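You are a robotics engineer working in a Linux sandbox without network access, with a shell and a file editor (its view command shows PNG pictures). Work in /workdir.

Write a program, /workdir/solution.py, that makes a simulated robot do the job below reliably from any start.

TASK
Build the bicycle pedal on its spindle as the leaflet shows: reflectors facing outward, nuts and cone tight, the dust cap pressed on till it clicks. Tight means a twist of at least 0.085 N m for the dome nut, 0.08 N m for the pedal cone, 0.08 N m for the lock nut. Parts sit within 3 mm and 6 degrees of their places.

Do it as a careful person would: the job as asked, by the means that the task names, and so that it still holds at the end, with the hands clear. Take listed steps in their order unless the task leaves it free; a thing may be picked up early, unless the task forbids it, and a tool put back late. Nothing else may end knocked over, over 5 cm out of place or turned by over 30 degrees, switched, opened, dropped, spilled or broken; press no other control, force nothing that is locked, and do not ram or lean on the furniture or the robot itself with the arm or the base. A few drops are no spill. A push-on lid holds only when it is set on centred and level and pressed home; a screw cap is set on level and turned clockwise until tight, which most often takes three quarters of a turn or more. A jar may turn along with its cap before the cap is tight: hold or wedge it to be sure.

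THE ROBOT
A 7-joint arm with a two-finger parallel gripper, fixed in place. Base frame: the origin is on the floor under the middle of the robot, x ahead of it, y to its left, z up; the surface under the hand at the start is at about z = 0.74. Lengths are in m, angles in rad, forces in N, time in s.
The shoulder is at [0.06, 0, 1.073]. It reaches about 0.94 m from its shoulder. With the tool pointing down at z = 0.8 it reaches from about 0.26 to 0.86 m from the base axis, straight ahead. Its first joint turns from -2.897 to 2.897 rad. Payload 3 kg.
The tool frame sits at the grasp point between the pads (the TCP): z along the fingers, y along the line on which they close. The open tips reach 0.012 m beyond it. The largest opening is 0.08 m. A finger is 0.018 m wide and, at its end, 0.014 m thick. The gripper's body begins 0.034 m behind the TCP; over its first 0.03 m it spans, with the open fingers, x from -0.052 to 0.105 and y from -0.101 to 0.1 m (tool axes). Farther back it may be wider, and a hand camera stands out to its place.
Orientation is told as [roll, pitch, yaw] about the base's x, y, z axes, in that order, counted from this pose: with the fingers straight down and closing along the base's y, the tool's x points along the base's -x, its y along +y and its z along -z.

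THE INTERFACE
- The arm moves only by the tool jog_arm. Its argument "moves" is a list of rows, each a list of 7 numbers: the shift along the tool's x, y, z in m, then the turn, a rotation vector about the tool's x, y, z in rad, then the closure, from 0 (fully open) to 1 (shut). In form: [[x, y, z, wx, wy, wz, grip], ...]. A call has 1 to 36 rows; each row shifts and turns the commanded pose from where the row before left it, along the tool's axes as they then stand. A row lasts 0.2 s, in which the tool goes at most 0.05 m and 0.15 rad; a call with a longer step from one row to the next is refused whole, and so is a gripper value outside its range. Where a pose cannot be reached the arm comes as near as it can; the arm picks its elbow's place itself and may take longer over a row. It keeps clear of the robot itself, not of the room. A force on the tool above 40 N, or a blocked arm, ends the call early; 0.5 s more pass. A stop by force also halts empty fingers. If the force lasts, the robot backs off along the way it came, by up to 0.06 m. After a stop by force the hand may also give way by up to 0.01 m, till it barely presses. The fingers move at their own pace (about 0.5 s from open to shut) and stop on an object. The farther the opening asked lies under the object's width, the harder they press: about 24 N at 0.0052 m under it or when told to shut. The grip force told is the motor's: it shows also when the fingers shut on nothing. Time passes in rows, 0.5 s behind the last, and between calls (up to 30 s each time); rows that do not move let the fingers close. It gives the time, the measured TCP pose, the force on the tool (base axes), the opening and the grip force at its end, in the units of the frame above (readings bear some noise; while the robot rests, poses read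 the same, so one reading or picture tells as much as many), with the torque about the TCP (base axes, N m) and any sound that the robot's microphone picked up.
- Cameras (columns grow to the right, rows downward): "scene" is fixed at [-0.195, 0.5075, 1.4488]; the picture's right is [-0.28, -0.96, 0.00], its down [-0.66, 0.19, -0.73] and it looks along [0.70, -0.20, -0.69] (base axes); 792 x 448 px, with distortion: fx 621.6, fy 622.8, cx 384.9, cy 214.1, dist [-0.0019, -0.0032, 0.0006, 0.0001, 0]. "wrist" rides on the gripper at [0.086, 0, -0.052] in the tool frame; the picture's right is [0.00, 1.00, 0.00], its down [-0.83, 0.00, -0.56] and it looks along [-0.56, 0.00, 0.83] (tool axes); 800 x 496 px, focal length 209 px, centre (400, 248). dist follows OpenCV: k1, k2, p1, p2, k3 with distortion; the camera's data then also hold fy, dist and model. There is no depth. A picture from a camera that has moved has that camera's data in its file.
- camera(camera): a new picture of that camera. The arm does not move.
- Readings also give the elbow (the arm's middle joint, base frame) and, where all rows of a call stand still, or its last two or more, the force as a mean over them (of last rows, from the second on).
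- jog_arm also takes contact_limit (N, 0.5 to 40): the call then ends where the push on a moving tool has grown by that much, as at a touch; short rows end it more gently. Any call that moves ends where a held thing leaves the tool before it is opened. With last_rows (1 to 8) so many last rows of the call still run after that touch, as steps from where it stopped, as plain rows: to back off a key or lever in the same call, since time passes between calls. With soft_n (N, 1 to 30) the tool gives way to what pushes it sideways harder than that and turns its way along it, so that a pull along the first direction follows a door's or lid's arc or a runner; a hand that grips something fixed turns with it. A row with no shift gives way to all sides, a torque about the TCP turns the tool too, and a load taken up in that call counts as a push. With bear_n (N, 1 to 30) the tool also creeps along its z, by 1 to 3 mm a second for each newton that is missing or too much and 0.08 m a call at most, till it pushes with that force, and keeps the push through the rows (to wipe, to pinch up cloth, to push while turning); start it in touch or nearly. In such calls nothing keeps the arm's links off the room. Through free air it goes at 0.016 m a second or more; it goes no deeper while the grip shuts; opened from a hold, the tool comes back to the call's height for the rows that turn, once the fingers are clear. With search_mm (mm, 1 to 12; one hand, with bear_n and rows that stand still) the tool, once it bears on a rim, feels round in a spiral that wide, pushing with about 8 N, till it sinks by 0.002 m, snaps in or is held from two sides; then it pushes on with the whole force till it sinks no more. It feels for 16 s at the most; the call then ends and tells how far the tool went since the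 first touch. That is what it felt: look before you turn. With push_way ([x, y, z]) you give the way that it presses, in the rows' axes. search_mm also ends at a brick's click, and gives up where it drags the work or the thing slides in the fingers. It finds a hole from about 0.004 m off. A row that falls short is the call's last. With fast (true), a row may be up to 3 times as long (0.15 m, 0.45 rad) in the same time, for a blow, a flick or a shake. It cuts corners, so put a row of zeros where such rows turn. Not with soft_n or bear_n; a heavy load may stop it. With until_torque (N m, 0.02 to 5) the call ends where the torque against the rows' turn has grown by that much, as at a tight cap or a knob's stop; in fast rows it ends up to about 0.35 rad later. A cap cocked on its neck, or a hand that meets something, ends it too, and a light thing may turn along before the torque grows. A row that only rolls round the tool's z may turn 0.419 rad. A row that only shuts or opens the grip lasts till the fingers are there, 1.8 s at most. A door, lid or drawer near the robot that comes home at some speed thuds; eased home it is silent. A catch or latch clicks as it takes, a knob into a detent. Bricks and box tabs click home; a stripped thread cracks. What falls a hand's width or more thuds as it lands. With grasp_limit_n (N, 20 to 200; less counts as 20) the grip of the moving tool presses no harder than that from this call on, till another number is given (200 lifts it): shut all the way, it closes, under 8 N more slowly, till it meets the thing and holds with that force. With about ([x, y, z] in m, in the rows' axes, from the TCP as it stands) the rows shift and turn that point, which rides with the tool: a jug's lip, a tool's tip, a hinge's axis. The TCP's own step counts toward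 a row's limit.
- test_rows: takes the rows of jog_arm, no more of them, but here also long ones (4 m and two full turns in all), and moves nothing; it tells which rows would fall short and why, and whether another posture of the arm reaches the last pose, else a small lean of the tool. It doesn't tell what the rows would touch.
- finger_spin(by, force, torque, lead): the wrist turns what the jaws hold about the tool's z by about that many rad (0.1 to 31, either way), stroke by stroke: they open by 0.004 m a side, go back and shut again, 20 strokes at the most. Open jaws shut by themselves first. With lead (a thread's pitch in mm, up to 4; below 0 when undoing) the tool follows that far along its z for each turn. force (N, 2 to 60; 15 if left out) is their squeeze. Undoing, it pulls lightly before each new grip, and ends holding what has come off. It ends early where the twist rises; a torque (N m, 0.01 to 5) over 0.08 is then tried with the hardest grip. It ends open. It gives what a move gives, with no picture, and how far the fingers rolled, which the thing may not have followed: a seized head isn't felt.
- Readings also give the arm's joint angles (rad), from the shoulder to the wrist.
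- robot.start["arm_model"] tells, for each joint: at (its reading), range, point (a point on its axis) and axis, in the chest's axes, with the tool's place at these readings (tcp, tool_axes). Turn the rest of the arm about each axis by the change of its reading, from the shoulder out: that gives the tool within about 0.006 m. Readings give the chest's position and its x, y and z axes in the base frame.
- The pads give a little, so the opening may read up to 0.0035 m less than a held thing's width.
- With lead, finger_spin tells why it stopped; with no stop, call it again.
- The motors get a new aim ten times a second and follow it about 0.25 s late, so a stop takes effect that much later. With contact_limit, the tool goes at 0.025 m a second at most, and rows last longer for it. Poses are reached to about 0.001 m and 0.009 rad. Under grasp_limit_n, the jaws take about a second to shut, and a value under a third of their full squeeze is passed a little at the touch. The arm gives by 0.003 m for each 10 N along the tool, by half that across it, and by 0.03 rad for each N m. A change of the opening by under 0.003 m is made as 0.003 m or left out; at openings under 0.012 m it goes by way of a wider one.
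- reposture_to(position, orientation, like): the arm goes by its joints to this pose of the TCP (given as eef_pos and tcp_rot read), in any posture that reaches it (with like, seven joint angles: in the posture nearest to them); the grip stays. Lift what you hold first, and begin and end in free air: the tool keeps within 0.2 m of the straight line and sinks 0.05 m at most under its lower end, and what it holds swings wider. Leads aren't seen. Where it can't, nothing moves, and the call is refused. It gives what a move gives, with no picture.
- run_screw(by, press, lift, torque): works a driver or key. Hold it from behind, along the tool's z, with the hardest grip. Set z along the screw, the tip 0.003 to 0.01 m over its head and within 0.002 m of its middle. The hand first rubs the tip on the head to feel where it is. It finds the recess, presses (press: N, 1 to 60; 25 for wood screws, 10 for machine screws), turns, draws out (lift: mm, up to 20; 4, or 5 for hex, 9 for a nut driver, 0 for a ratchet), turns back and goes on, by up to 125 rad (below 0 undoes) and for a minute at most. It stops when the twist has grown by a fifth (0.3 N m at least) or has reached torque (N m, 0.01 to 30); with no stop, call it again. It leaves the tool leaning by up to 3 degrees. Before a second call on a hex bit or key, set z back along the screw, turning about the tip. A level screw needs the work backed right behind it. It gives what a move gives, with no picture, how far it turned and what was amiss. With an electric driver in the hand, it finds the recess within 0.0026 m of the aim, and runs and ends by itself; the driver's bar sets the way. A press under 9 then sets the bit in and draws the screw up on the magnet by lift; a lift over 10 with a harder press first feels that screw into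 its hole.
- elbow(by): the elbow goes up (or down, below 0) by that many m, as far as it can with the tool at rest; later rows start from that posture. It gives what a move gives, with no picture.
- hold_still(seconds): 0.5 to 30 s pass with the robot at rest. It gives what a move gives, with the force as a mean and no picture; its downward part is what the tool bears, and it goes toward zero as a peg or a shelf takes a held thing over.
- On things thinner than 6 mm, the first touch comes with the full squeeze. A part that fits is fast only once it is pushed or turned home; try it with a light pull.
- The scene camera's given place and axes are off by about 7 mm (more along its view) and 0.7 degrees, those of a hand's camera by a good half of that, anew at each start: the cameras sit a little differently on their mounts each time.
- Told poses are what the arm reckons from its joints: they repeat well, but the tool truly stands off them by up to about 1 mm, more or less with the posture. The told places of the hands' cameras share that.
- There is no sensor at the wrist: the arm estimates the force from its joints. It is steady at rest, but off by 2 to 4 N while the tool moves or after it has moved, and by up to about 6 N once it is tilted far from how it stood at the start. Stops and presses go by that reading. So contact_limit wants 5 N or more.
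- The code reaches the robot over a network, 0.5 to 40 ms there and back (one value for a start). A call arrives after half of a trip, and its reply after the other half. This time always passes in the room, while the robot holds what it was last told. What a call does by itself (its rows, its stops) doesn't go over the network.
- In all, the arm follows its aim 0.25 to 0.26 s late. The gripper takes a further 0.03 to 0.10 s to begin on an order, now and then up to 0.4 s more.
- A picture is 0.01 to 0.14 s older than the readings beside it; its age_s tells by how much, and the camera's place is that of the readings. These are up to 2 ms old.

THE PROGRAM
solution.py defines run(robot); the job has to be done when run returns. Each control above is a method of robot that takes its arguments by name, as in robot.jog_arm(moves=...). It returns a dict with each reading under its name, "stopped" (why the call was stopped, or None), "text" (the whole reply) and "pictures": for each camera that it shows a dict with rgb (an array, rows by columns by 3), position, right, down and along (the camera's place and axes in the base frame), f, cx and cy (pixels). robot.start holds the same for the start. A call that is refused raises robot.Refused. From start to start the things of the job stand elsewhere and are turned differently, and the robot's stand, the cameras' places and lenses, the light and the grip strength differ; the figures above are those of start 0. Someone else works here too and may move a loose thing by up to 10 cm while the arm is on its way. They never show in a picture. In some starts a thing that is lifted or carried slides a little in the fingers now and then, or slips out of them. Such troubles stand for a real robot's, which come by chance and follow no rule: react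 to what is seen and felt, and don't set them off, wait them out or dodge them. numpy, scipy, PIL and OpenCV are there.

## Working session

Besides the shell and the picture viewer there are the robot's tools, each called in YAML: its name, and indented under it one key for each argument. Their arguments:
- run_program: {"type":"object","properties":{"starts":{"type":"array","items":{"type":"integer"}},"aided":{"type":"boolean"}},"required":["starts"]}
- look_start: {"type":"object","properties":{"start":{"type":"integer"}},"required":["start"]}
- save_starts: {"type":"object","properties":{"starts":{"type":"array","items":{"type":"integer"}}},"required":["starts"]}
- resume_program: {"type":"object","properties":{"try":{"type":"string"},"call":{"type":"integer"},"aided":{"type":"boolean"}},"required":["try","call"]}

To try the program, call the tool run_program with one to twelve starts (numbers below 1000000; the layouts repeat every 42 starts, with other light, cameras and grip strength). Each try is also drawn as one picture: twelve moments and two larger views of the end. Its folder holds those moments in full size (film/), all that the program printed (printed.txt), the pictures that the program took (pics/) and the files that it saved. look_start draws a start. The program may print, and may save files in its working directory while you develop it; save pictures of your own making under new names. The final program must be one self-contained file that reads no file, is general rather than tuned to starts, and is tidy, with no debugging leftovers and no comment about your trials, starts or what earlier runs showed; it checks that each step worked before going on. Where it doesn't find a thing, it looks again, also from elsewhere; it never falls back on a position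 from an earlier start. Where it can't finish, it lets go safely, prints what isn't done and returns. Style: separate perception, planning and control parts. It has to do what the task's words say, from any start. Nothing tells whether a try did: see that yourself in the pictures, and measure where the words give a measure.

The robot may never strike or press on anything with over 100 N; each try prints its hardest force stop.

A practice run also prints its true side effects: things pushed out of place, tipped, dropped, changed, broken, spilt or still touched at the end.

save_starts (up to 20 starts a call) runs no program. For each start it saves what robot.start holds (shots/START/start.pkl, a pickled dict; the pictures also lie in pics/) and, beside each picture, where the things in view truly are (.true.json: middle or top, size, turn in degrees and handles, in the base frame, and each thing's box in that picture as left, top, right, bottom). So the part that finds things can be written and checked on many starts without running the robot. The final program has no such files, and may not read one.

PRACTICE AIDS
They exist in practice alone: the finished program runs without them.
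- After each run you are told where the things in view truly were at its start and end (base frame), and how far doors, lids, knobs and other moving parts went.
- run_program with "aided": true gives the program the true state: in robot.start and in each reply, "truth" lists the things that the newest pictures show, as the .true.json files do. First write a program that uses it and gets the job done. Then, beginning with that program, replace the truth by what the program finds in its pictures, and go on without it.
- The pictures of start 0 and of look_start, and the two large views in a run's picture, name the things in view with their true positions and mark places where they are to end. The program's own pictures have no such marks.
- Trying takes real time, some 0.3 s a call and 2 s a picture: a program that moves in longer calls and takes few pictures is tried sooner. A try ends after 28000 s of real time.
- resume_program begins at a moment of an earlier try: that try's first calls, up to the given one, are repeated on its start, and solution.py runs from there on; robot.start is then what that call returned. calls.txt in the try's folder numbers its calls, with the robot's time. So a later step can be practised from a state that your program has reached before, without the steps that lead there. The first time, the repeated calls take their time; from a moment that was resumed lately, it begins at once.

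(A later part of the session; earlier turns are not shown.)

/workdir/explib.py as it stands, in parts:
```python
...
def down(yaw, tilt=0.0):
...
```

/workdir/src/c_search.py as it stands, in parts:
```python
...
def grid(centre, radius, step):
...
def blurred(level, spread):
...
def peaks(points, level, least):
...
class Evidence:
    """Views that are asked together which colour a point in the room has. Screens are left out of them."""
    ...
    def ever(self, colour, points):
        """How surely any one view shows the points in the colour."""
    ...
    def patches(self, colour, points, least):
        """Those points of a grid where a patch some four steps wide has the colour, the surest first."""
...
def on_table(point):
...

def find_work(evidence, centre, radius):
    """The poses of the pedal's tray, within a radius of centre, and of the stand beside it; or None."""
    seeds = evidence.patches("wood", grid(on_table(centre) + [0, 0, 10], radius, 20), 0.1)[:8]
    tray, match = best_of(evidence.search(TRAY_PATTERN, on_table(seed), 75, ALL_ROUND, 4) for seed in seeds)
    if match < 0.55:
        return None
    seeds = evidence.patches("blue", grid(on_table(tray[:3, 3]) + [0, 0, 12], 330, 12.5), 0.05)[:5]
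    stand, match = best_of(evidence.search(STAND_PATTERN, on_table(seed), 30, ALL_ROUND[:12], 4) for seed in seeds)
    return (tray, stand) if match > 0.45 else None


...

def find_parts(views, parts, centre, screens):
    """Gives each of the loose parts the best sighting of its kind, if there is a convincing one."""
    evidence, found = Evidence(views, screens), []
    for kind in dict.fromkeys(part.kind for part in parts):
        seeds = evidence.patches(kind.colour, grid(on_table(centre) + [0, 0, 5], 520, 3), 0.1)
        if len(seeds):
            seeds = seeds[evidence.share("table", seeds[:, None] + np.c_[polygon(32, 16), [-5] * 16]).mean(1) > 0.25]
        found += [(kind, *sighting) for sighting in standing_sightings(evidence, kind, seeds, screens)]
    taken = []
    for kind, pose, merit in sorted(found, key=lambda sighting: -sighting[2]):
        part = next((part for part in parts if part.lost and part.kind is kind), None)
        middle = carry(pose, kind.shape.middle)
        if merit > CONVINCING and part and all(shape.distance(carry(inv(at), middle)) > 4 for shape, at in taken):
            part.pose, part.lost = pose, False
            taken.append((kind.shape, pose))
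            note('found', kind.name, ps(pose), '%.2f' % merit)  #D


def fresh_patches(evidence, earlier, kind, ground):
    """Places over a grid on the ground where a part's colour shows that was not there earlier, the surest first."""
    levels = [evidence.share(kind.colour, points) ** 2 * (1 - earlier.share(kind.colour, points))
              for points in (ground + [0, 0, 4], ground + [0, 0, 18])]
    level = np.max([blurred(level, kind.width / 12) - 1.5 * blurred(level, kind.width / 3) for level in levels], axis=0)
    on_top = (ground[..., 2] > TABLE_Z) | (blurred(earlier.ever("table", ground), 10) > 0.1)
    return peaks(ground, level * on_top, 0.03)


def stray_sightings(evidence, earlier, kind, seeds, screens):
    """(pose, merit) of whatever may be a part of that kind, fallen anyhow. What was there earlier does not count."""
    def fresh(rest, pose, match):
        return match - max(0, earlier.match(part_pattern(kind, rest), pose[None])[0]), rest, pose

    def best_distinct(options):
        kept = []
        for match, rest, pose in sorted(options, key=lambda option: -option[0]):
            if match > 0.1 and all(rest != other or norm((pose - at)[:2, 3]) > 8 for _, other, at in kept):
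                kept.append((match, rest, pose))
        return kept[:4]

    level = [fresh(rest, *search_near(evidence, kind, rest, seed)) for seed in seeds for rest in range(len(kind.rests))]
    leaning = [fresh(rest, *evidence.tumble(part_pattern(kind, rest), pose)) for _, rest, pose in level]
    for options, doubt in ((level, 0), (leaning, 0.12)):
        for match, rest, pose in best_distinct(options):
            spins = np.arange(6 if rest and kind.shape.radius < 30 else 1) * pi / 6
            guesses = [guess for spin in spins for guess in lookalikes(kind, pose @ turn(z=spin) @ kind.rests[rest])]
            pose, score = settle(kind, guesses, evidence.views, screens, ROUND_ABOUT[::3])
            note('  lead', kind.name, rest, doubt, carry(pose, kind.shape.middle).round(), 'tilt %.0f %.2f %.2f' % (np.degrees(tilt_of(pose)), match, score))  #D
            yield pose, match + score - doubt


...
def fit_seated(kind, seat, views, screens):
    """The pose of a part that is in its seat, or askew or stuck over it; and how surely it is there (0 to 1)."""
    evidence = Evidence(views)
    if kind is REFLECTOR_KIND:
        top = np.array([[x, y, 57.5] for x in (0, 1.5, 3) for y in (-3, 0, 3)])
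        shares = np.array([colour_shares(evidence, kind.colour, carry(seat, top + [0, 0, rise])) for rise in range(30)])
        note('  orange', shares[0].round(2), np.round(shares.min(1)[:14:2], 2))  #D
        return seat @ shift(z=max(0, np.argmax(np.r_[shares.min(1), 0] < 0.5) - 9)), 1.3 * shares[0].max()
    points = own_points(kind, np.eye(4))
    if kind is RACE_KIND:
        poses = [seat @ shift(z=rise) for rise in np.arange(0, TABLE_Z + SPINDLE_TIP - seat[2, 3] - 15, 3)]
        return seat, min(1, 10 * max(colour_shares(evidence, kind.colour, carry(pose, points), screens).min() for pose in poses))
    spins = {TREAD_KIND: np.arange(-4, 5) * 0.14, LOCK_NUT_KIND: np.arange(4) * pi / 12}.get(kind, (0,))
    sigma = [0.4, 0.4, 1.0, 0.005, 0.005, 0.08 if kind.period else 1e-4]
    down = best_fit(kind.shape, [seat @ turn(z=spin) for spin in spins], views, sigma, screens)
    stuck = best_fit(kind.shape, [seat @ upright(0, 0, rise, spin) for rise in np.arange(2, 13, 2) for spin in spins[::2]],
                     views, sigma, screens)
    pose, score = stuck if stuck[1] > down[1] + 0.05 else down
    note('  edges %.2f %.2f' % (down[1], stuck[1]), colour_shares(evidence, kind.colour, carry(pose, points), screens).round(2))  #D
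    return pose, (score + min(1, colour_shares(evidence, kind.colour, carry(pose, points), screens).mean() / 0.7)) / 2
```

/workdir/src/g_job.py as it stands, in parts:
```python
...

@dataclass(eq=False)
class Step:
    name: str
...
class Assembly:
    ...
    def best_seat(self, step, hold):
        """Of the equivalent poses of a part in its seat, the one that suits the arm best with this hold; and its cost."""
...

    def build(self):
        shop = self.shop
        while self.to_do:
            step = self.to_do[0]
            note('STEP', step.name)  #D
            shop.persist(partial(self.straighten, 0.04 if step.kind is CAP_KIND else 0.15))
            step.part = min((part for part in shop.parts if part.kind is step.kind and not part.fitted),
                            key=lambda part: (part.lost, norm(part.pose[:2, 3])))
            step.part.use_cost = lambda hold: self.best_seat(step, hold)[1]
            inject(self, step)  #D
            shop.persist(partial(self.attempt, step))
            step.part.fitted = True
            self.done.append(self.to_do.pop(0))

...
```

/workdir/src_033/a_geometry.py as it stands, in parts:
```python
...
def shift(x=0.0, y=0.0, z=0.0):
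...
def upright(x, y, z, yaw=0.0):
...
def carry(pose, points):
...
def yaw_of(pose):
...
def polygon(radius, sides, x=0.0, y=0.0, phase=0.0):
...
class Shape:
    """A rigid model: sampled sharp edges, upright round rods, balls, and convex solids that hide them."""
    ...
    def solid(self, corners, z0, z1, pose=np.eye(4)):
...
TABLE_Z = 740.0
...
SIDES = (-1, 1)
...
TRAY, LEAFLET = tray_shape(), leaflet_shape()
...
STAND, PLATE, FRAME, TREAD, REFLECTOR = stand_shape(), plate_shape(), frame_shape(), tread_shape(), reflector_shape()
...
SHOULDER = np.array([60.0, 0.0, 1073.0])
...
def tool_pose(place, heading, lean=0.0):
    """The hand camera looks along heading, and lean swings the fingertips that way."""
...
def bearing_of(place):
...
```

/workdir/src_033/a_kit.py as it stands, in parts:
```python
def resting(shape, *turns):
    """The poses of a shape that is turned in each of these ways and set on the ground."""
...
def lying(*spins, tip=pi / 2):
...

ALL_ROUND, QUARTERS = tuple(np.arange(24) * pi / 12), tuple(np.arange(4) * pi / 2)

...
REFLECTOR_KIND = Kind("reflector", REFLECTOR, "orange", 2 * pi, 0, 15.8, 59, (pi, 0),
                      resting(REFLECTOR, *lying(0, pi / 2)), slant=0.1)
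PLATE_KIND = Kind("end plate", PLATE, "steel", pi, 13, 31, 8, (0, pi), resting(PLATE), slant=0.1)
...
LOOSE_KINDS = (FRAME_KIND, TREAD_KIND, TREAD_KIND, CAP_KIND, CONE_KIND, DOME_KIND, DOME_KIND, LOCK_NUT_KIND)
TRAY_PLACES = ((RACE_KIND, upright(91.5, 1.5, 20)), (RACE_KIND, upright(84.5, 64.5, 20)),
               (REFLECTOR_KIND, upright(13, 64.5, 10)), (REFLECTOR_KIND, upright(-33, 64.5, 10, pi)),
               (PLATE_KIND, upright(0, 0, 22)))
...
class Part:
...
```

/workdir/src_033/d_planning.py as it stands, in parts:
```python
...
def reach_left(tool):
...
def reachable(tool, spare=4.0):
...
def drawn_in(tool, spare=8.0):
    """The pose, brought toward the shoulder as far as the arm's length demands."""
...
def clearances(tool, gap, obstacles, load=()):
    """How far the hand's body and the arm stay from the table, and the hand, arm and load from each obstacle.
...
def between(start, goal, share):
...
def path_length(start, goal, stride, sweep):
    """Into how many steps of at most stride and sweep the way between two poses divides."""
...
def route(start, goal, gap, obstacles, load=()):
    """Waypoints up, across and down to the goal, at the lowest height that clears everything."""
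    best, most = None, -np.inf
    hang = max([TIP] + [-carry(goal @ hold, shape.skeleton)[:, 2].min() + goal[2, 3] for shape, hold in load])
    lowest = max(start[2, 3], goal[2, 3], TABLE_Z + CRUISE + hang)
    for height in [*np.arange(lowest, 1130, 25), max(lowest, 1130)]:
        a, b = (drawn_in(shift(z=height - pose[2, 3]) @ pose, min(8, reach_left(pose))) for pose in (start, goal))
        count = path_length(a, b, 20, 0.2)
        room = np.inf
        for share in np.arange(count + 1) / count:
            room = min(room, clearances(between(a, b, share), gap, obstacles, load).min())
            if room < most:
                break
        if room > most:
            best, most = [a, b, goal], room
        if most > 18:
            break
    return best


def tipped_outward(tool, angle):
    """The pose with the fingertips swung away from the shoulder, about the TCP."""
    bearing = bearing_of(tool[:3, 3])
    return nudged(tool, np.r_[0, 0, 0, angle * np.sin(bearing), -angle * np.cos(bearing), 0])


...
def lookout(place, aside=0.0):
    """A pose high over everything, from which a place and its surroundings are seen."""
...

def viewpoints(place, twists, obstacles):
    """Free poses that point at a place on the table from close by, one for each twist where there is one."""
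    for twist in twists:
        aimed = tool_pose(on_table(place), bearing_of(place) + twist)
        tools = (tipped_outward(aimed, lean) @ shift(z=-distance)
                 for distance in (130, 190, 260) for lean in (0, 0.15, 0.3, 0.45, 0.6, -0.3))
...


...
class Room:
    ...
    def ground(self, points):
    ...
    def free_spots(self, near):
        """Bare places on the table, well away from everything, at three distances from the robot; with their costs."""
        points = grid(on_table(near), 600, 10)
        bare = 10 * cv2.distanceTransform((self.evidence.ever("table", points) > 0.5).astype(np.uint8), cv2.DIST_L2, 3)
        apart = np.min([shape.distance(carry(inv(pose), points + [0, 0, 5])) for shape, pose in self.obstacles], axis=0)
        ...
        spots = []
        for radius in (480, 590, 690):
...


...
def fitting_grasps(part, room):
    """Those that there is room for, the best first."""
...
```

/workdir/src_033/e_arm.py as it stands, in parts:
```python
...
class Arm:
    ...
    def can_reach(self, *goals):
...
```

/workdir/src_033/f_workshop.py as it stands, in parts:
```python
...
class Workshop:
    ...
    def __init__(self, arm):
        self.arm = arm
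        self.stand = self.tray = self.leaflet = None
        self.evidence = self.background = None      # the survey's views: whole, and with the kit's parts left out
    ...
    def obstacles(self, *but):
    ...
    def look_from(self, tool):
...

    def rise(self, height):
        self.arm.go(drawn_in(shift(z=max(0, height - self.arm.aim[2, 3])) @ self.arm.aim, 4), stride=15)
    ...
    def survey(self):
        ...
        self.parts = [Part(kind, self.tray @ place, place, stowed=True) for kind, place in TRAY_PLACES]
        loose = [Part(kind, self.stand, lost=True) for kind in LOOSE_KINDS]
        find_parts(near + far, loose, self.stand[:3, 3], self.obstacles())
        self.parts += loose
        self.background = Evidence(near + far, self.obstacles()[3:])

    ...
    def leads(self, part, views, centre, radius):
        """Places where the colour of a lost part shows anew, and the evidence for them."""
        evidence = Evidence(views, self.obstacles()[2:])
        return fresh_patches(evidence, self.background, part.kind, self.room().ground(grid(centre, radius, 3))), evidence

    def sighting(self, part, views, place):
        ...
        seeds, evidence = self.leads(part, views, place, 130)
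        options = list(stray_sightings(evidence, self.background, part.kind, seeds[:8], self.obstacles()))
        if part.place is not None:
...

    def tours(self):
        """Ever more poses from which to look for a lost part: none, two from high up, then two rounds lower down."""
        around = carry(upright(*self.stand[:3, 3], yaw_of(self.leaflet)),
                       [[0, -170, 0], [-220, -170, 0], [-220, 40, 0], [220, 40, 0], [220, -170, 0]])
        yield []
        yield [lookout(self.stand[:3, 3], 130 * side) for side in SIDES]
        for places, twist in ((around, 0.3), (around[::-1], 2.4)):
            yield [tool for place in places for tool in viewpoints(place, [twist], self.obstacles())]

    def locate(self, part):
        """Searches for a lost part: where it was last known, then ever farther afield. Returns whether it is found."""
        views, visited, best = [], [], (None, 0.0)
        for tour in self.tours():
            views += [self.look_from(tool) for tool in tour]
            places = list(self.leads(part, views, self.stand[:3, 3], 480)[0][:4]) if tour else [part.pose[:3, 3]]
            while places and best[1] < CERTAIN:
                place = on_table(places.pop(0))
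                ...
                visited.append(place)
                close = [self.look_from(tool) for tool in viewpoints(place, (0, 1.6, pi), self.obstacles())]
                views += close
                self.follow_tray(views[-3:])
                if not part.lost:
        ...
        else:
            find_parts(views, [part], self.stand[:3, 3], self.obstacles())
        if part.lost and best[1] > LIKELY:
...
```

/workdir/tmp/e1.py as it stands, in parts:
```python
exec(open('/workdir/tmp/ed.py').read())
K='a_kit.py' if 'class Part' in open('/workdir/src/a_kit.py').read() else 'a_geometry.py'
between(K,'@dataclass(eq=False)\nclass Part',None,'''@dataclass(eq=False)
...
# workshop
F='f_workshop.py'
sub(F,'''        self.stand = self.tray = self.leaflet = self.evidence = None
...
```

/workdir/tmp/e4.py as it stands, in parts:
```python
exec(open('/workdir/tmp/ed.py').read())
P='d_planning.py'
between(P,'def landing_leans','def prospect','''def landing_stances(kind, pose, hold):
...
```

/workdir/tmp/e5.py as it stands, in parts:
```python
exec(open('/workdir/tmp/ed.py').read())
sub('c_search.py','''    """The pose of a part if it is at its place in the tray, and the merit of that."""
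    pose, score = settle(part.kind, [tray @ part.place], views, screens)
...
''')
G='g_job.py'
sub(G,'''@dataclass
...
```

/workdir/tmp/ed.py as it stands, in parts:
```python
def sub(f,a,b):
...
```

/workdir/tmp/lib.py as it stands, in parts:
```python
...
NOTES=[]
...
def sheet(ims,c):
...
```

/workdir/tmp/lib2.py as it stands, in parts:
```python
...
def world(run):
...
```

View /workdir/runs/033_start26/film.png

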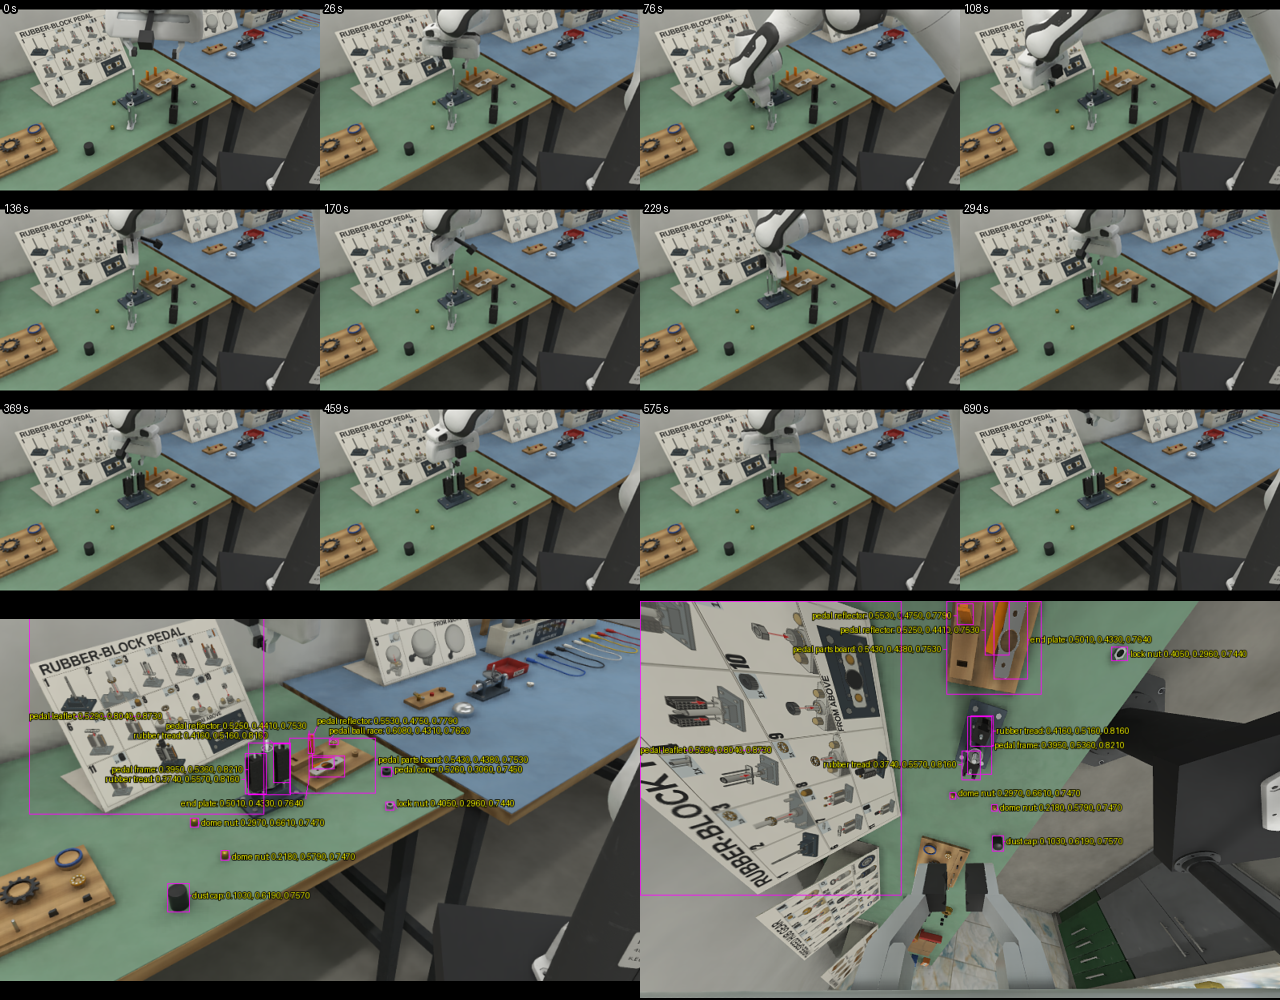

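```bash
cd /workdir; cat > tmp/e6.py <<'EOF'
exec(open('/workdir/tmp/ed.py').read())
K,C,P,F,G='a_kit.py','c_search.py','d_planning.py','f_workshop.py','g_job.py'
sub(K,'''ALL_ROUND, QUARTERS =''','''def reflector_flanges():
    """Pairs of points on a reflector's front: one on a flange, which looks darker, and one on the lens beside it."""
    return np.array([[[1.4, 6.5 * side, z], [4.8, 2.5 * side, z]] for side in SIDES for z in range(18, 47, 7)])


ALL_ROUND, QUARTERS =''')
sub(K,"resting(REFLECTOR, *lying(0, pi / 2)), slant=0.1)","resting(REFLECTOR, *lying(0, pi / 2)), slant=0.1, hollows=reflector_flanges())")
sub(C,"1.3 * shares[0].max()","1.3 * np.sqrt(np.sort(shares[0])[-2:].prod())")
sub(C,'''def find_work(''','''def table_top(evidence, centre):
    """The table's top round centre, as a slab without the corners that lie beyond the arm's reach."""
    points = grid(on_table(centre), 650, 10)
    green = (evidence.share("table", points) > 0.5) & (norm(points - on_table(SHOULDER), axis=-1) < 1000)
    labels = cv2.connectedComponents(cv2.morphologyEx(green.astype(np.uint8), cv2.MORPH_OPEN, np.ones((3, 3))))[1]
    largest = points[labels == 1 + np.bincount(labels[labels > 0] - 1).argmax()]
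    return Shape().solid(cv2.convexHull(largest[:, :2].astype(np.float32))[:, 0].astype(float), 0, 2 * TABLE_Z)


def find_work(''')
sub(C,'''def fresh_patches(evidence, earlier, kind, ground):''','''def fresh_patches(evidence, earlier, kind, ground, table):''')
sub(C,'''    on_top = (ground[..., 2] > TABLE_Z) | (blurred(earlier.ever("table", ground), 10) > 0.1)
    return peaks(ground, level * on_top, 0.03)''','''    return peaks(ground, level * (table.distance(ground) < 5), 0.03)''')
sub(C,"def stray_sightings(evidence, earlier, kind, seeds, screens):","def stray_sightings(evidence, earlier, kind, seeds, table, screens):")
sub(C,'''            if match > 0.1 and all(rest != other or norm((pose - at)[:2, 3]) > 8 for _, other, at in kept):
                kept.append((match, rest, pose))
        return kept[:4]''','''            distinct = all(rest != other or norm((pose - at)[:2, 3]) > 8 for _, other, at in kept)
            if distinct and match > 0.1 and table.distance(pose[:3, 3]) < 0:
                kept.append((match, rest, pose))
        return kept[:5]''')
sub(C,'''def find_parts(views, parts, centre, screens):''','''def find_parts(views, parts, table, screens):''')
sub(C,'''    for kind in dict.fromkeys(part.kind for part in parts):
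        seeds = evidence.patches(kind.colour, grid(on_table(centre) + [0, 0, 5], 520, 3), 0.1)
        if len(seeds):
            seeds = seeds[evidence.share("table", seeds[:, None] + np.c_[polygon(32, 16), [-5] * 16]).mean(1) > 0.25]
''','''    for kind in dict.fromkeys(part.kind for part in parts if part.lost):
        seeds = evidence.patches(kind.colour, grid(on_table(centre) + [0, 0, 5], 520, 3), 0.1)
        if len(seeds):
            bare = evidence.share("table", seeds[:, None] + np.c_[polygon(32, 16), [-5] * 16]).mean(1)
            seeds = seeds[(bare > 0.25) & (table.distance(seeds) < 0)]
''')
sub(C,'''def find_parts(views, parts, table, screens):''','''def find_parts(views, parts, centre, table, screens):''')

between(P,'''        if room > most:
            best, most = [a, b, goal], room''','def tipped_outward','''        if room > most:
            best, most = across, room
        if most > 18:
            break
    straight = all(reach_left(between(best[0], best[-1], share)) > 0 for share in (0.25, 0.5, 0.75))
    return [best[0], *(() if straight else best[1:-1:3]), best[-1], goal]


''')
sub(P,'''        count = path_length(a, b, 20, 0.2)
        room = np.inf
        for share in np.arange(count + 1) / count:
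            room = min(room, clearances(between(a, b, share), gap, obstacles, load).min())
''','''        count, spare = path_length(a, b, 20, 0.2), min(4, reach_left(a), reach_left(b))
        across, room = [drawn_in(between(a, b, share), spare) for share in np.arange(count + 1) / count], np.inf
        for tool in across:
            room = min(room, clearances(tool, gap, obstacles, load).min())
''')
between(P,'def viewpoints','@dataclass\nclass Grasp','''def viewpoints(place, twist, gap, obstacles):
    """Free poses with that twist that point at a place on the table, the closest first."""
    aimed = tool_pose(on_table(place), bearing_of(place) + twist)
    for distance, lean in product((130, 190, 260), (0, 0.15, 0.3, 0.45, 0.6, -0.3)):
        tool = tipped_outward(aimed, lean) @ shift(z=-distance)
        if reachable(tool, 15) and norm(tool[:2, 3]) > 350 and clearances(tool, gap, obstacles).min() > 22:
            yield tool


''')
sub(P,"        points = grid(on_table(near), 600, 10)\n","        points = grid(on_table(SHOULDER), 850, 10)\n")

sub(F,"self.stand = self.tray = self.leaflet = None","self.stand = self.tray = self.leaflet = self.table = None")
sub(F,'''    def rise(self''','''    def look_at(self, place, twists):
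        """Close views of a place, one for each twist with which the arm gets there."""
        arm, views = self.arm, []
        for twist in twists:
            for tool in islice(viewpoints(place, twist, arm.gap, self.obstacles()), 4):
                if arm.can_reach(*route(arm.aim, tool, arm.gap, self.obstacles())):
                    views.append(self.look_from(tool))
                    break
        return views

    def rise(self''')
sub(F,'''        loose = [Part(kind, self.stand, lost=True) for kind in LOOSE_KINDS]
        find_parts(near + far, loose, self.stand[:3, 3], self.obstacles())
        self.parts += loose
''','''        self.parts += [Part(kind, self.stand, lost=True) for kind in LOOSE_KINDS]
        self.table = table_top(self.evidence, self.stand[:3, 3])
        for _ in range(2):      # the parts that are found first may hide others in some of the views
            find_parts(near + far, self.parts, self.stand[:3, 3], self.table, self.obstacles())
''')
sub(F,"        return fresh_patches(evidence, self.background, part.kind, self.room().ground(grid(centre, radius, 3))), evidence\n",
"        ground = self.room().ground(grid(centre, radius, 3))\n        return fresh_patches(evidence, self.background, part.kind, ground, self.table), evidence\n")
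sub(F,"part.kind, seeds[:8], self.obstacles()))","part.kind, seeds[:8], self.table, self.obstacles()))")
between(F,'    def tours(self):','            while places and','''    def tours(self):
        """Ever more views for the search: none, two from high up, then those of two rounds lower down."""
        around = carry(upright(*self.stand[:3, 3], yaw_of(self.leaflet)),
                       [[0, -170, 0], [-220, -170, 0], [-220, 40, 0], [220, 40, 0], [220, -170, 0]])
        yield []
        yield [self.look_from(lookout(self.stand[:3, 3], 130 * side)) for side in SIDES]
        for places, twist in ((around, 0.3), (around[::-1], 2.4)):
            yield [view for place in places for view in self.look_at(place, [twist])]

    def locate(self, part):
        """Searches for a lost part: where it was last known, then ever farther afield. Returns whether it is found."""
        views, visited, best = [], [], (None, 0.0)
        for tour in self.tours():
            views += tour
            places = list(self.leads(part, views, self.stand[:3, 3], 480)[0][:4]) if tour else [part.pose[:3, 3]]
''')
sub(F,'''                close = [self.look_from(tool) for tool in viewpoints(place, (0, 1.6, pi), self.obstacles())]
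                views += close
''','''                views += self.look_at(place, (0, 1.6, pi)) or [self.look_from(lookout(place))]
''')
sub(F,"find_parts(views, [part], self.stand[:3, 3], self.obstacles())","find_parts(views, [part], self.stand[:3, 3], self.table, self.obstacles())")
sub(G,'''            step.part = min((part for part in shop.parts if part.kind is step.kind and not part.fitted),
                            key=lambda part: (part.lost, norm(part.pose[:2, 3])))
            step.part.use_cost = lambda hold: self.best_seat(step, hold)[1]
''','''            step.part = self.choose_part(step)
''')
sub(G,'''    def build(self):''','''    def choose_part(self, step):
        """Of the parts that are left for a step, the nearest of those that can be taken as they rest."""
        def trouble(part):
            return part.lost, not any(fitting_grasps(part, self.shop.room(part))), norm(part.pose[:2, 3])

        parts = [part for part in self.shop.parts if part.kind is step.kind and not part.fitted]
        for part in parts:
            part.use_cost = lambda hold: self.best_seat(step, hold)[1]
        return min(parts, key=trouble)

    def build(self):''')
EOF
python3 tmp/e6.py; sh mk.sh; python3 -c "import solution"; cat > tmp/s6.py <<'EOF'
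exec(open('/workdir/tmp/lib2.py').read())
import time
ims=[]
for run in sys.argv[1].split(','):
    stand,tray,leaf,views,S=world(run); ev=Evidence(views); t0=time.time(); table=table_top(ev,stand[:3,3])
    parts=[Part(k,tray@p) for k,p in TRAY_PLACES]+[Part(k,stand,lost=True) for k in LOOSE_KINDS]; NOTES.clear()
    for _ in range(2): find_parts(views,parts,stand[:3,3],table,[(STAND,stand),(TRAY,tray),(LEAFLET,leaf)]+[(p.kind.shape,p.pose) for p in parts if not p.lost])
    print(run,[n.split()[-1] for n in NOTES],[p.kind.name for p in parts if p.lost],'%.0fs'%(time.time()-t0),'margin',np.round(max(table.distance(p.pose[:3,3]) for p in parts)))
    g=grid(on_table(stand[:3,3]),650,4); im=(np.dstack([ev.share('table',g)]*3)*200).astype(np.uint8); im[abs(table.distance(g))<3]=(0,0,255); ims.append(im)
sheet(ims,4)
EOF
python3 tmp/s6.py 033_start19,033_start21,033_start24,033_start22,033_start20,033_start28,031_start37,031_start2
```

```text
033_start19 ['1.59', '1.53', '1.50', '1.37', '1.34', '1.29', '1.24', '1.55'] [] 30s margin -57.0
033_start21 ['1.65', '1.52', '1.36', '1.30', '1.29', '1.23', '1.23', '1.63'] [] 25s margin -60.0
033_start24 ['1.60', '1.59', '1.55', '1.48', '1.35', '1.30', '1.27', '1.17'] [] 21s margin -65.0
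033_start22 ['1.66', '1.62', '1.61', '1.45', '1.40', '1.36', '1.23', '1.23'] [] 19s margin -34.0
033_start20 ['1.61', '1.58', '1.47', '1.42', '1.40', '1.35', '1.32', '1.20'] [] 25s margin -52.0
033_start28 ['1.68', '1.60', '1.54', '1.49', '1.29', '1.29', '1.28', '1.10'] [] 21s margin -54.0
031_start37 ['1.59', '1.55', '1.54', '1.53', '1.39', '1.32', '1.25', '1.14'] [] 22s margin -58.0
031_start2 ['1.65', '1.58', '1.51', '1.39', '1.37', '1.34', '1.32', '1.22'] [] 20s margin -58.0
```

View /workdir/tmp/m1.png

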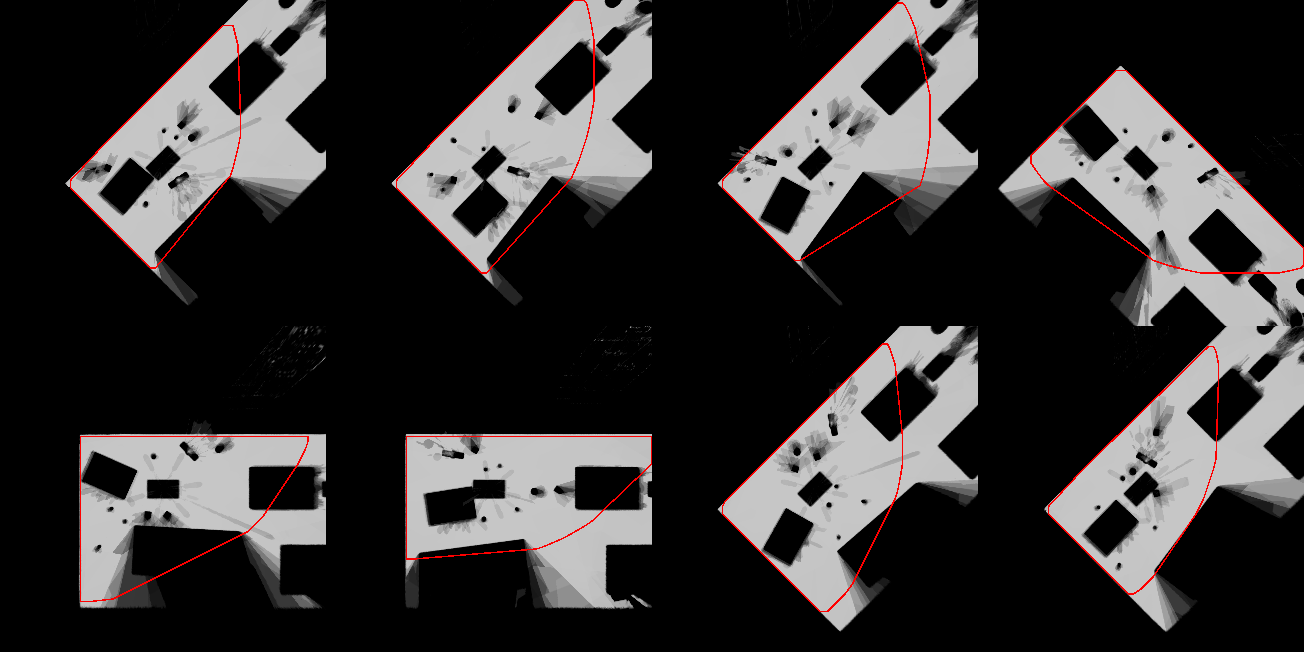

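```bash
cd /workdir; wc -l src/*.py dev.py; cat mk.sh; ls runs | tail -20
```

```text
   353 src/a_geometry.py
    95 src/a_kit.py
   180 src/b_fitting.py
   433 src/c_search.py
   340 src/d_planning.py
   170 src/e_arm.py
   348 src/f_workshop.py
   332 src/g_job.py
    44 dev.py
  2295 total
cat src/*.py dev.py > solution.py
031_start11
031_start16
031_start2
031_start23
031_start27
031_start36
031_start37
031_start5
031_start8
032_start10
032_start16
032_start23
033_start19
033_start20
033_start21
033_start22
033_start24
033_start25
033_start26
033_start28
```

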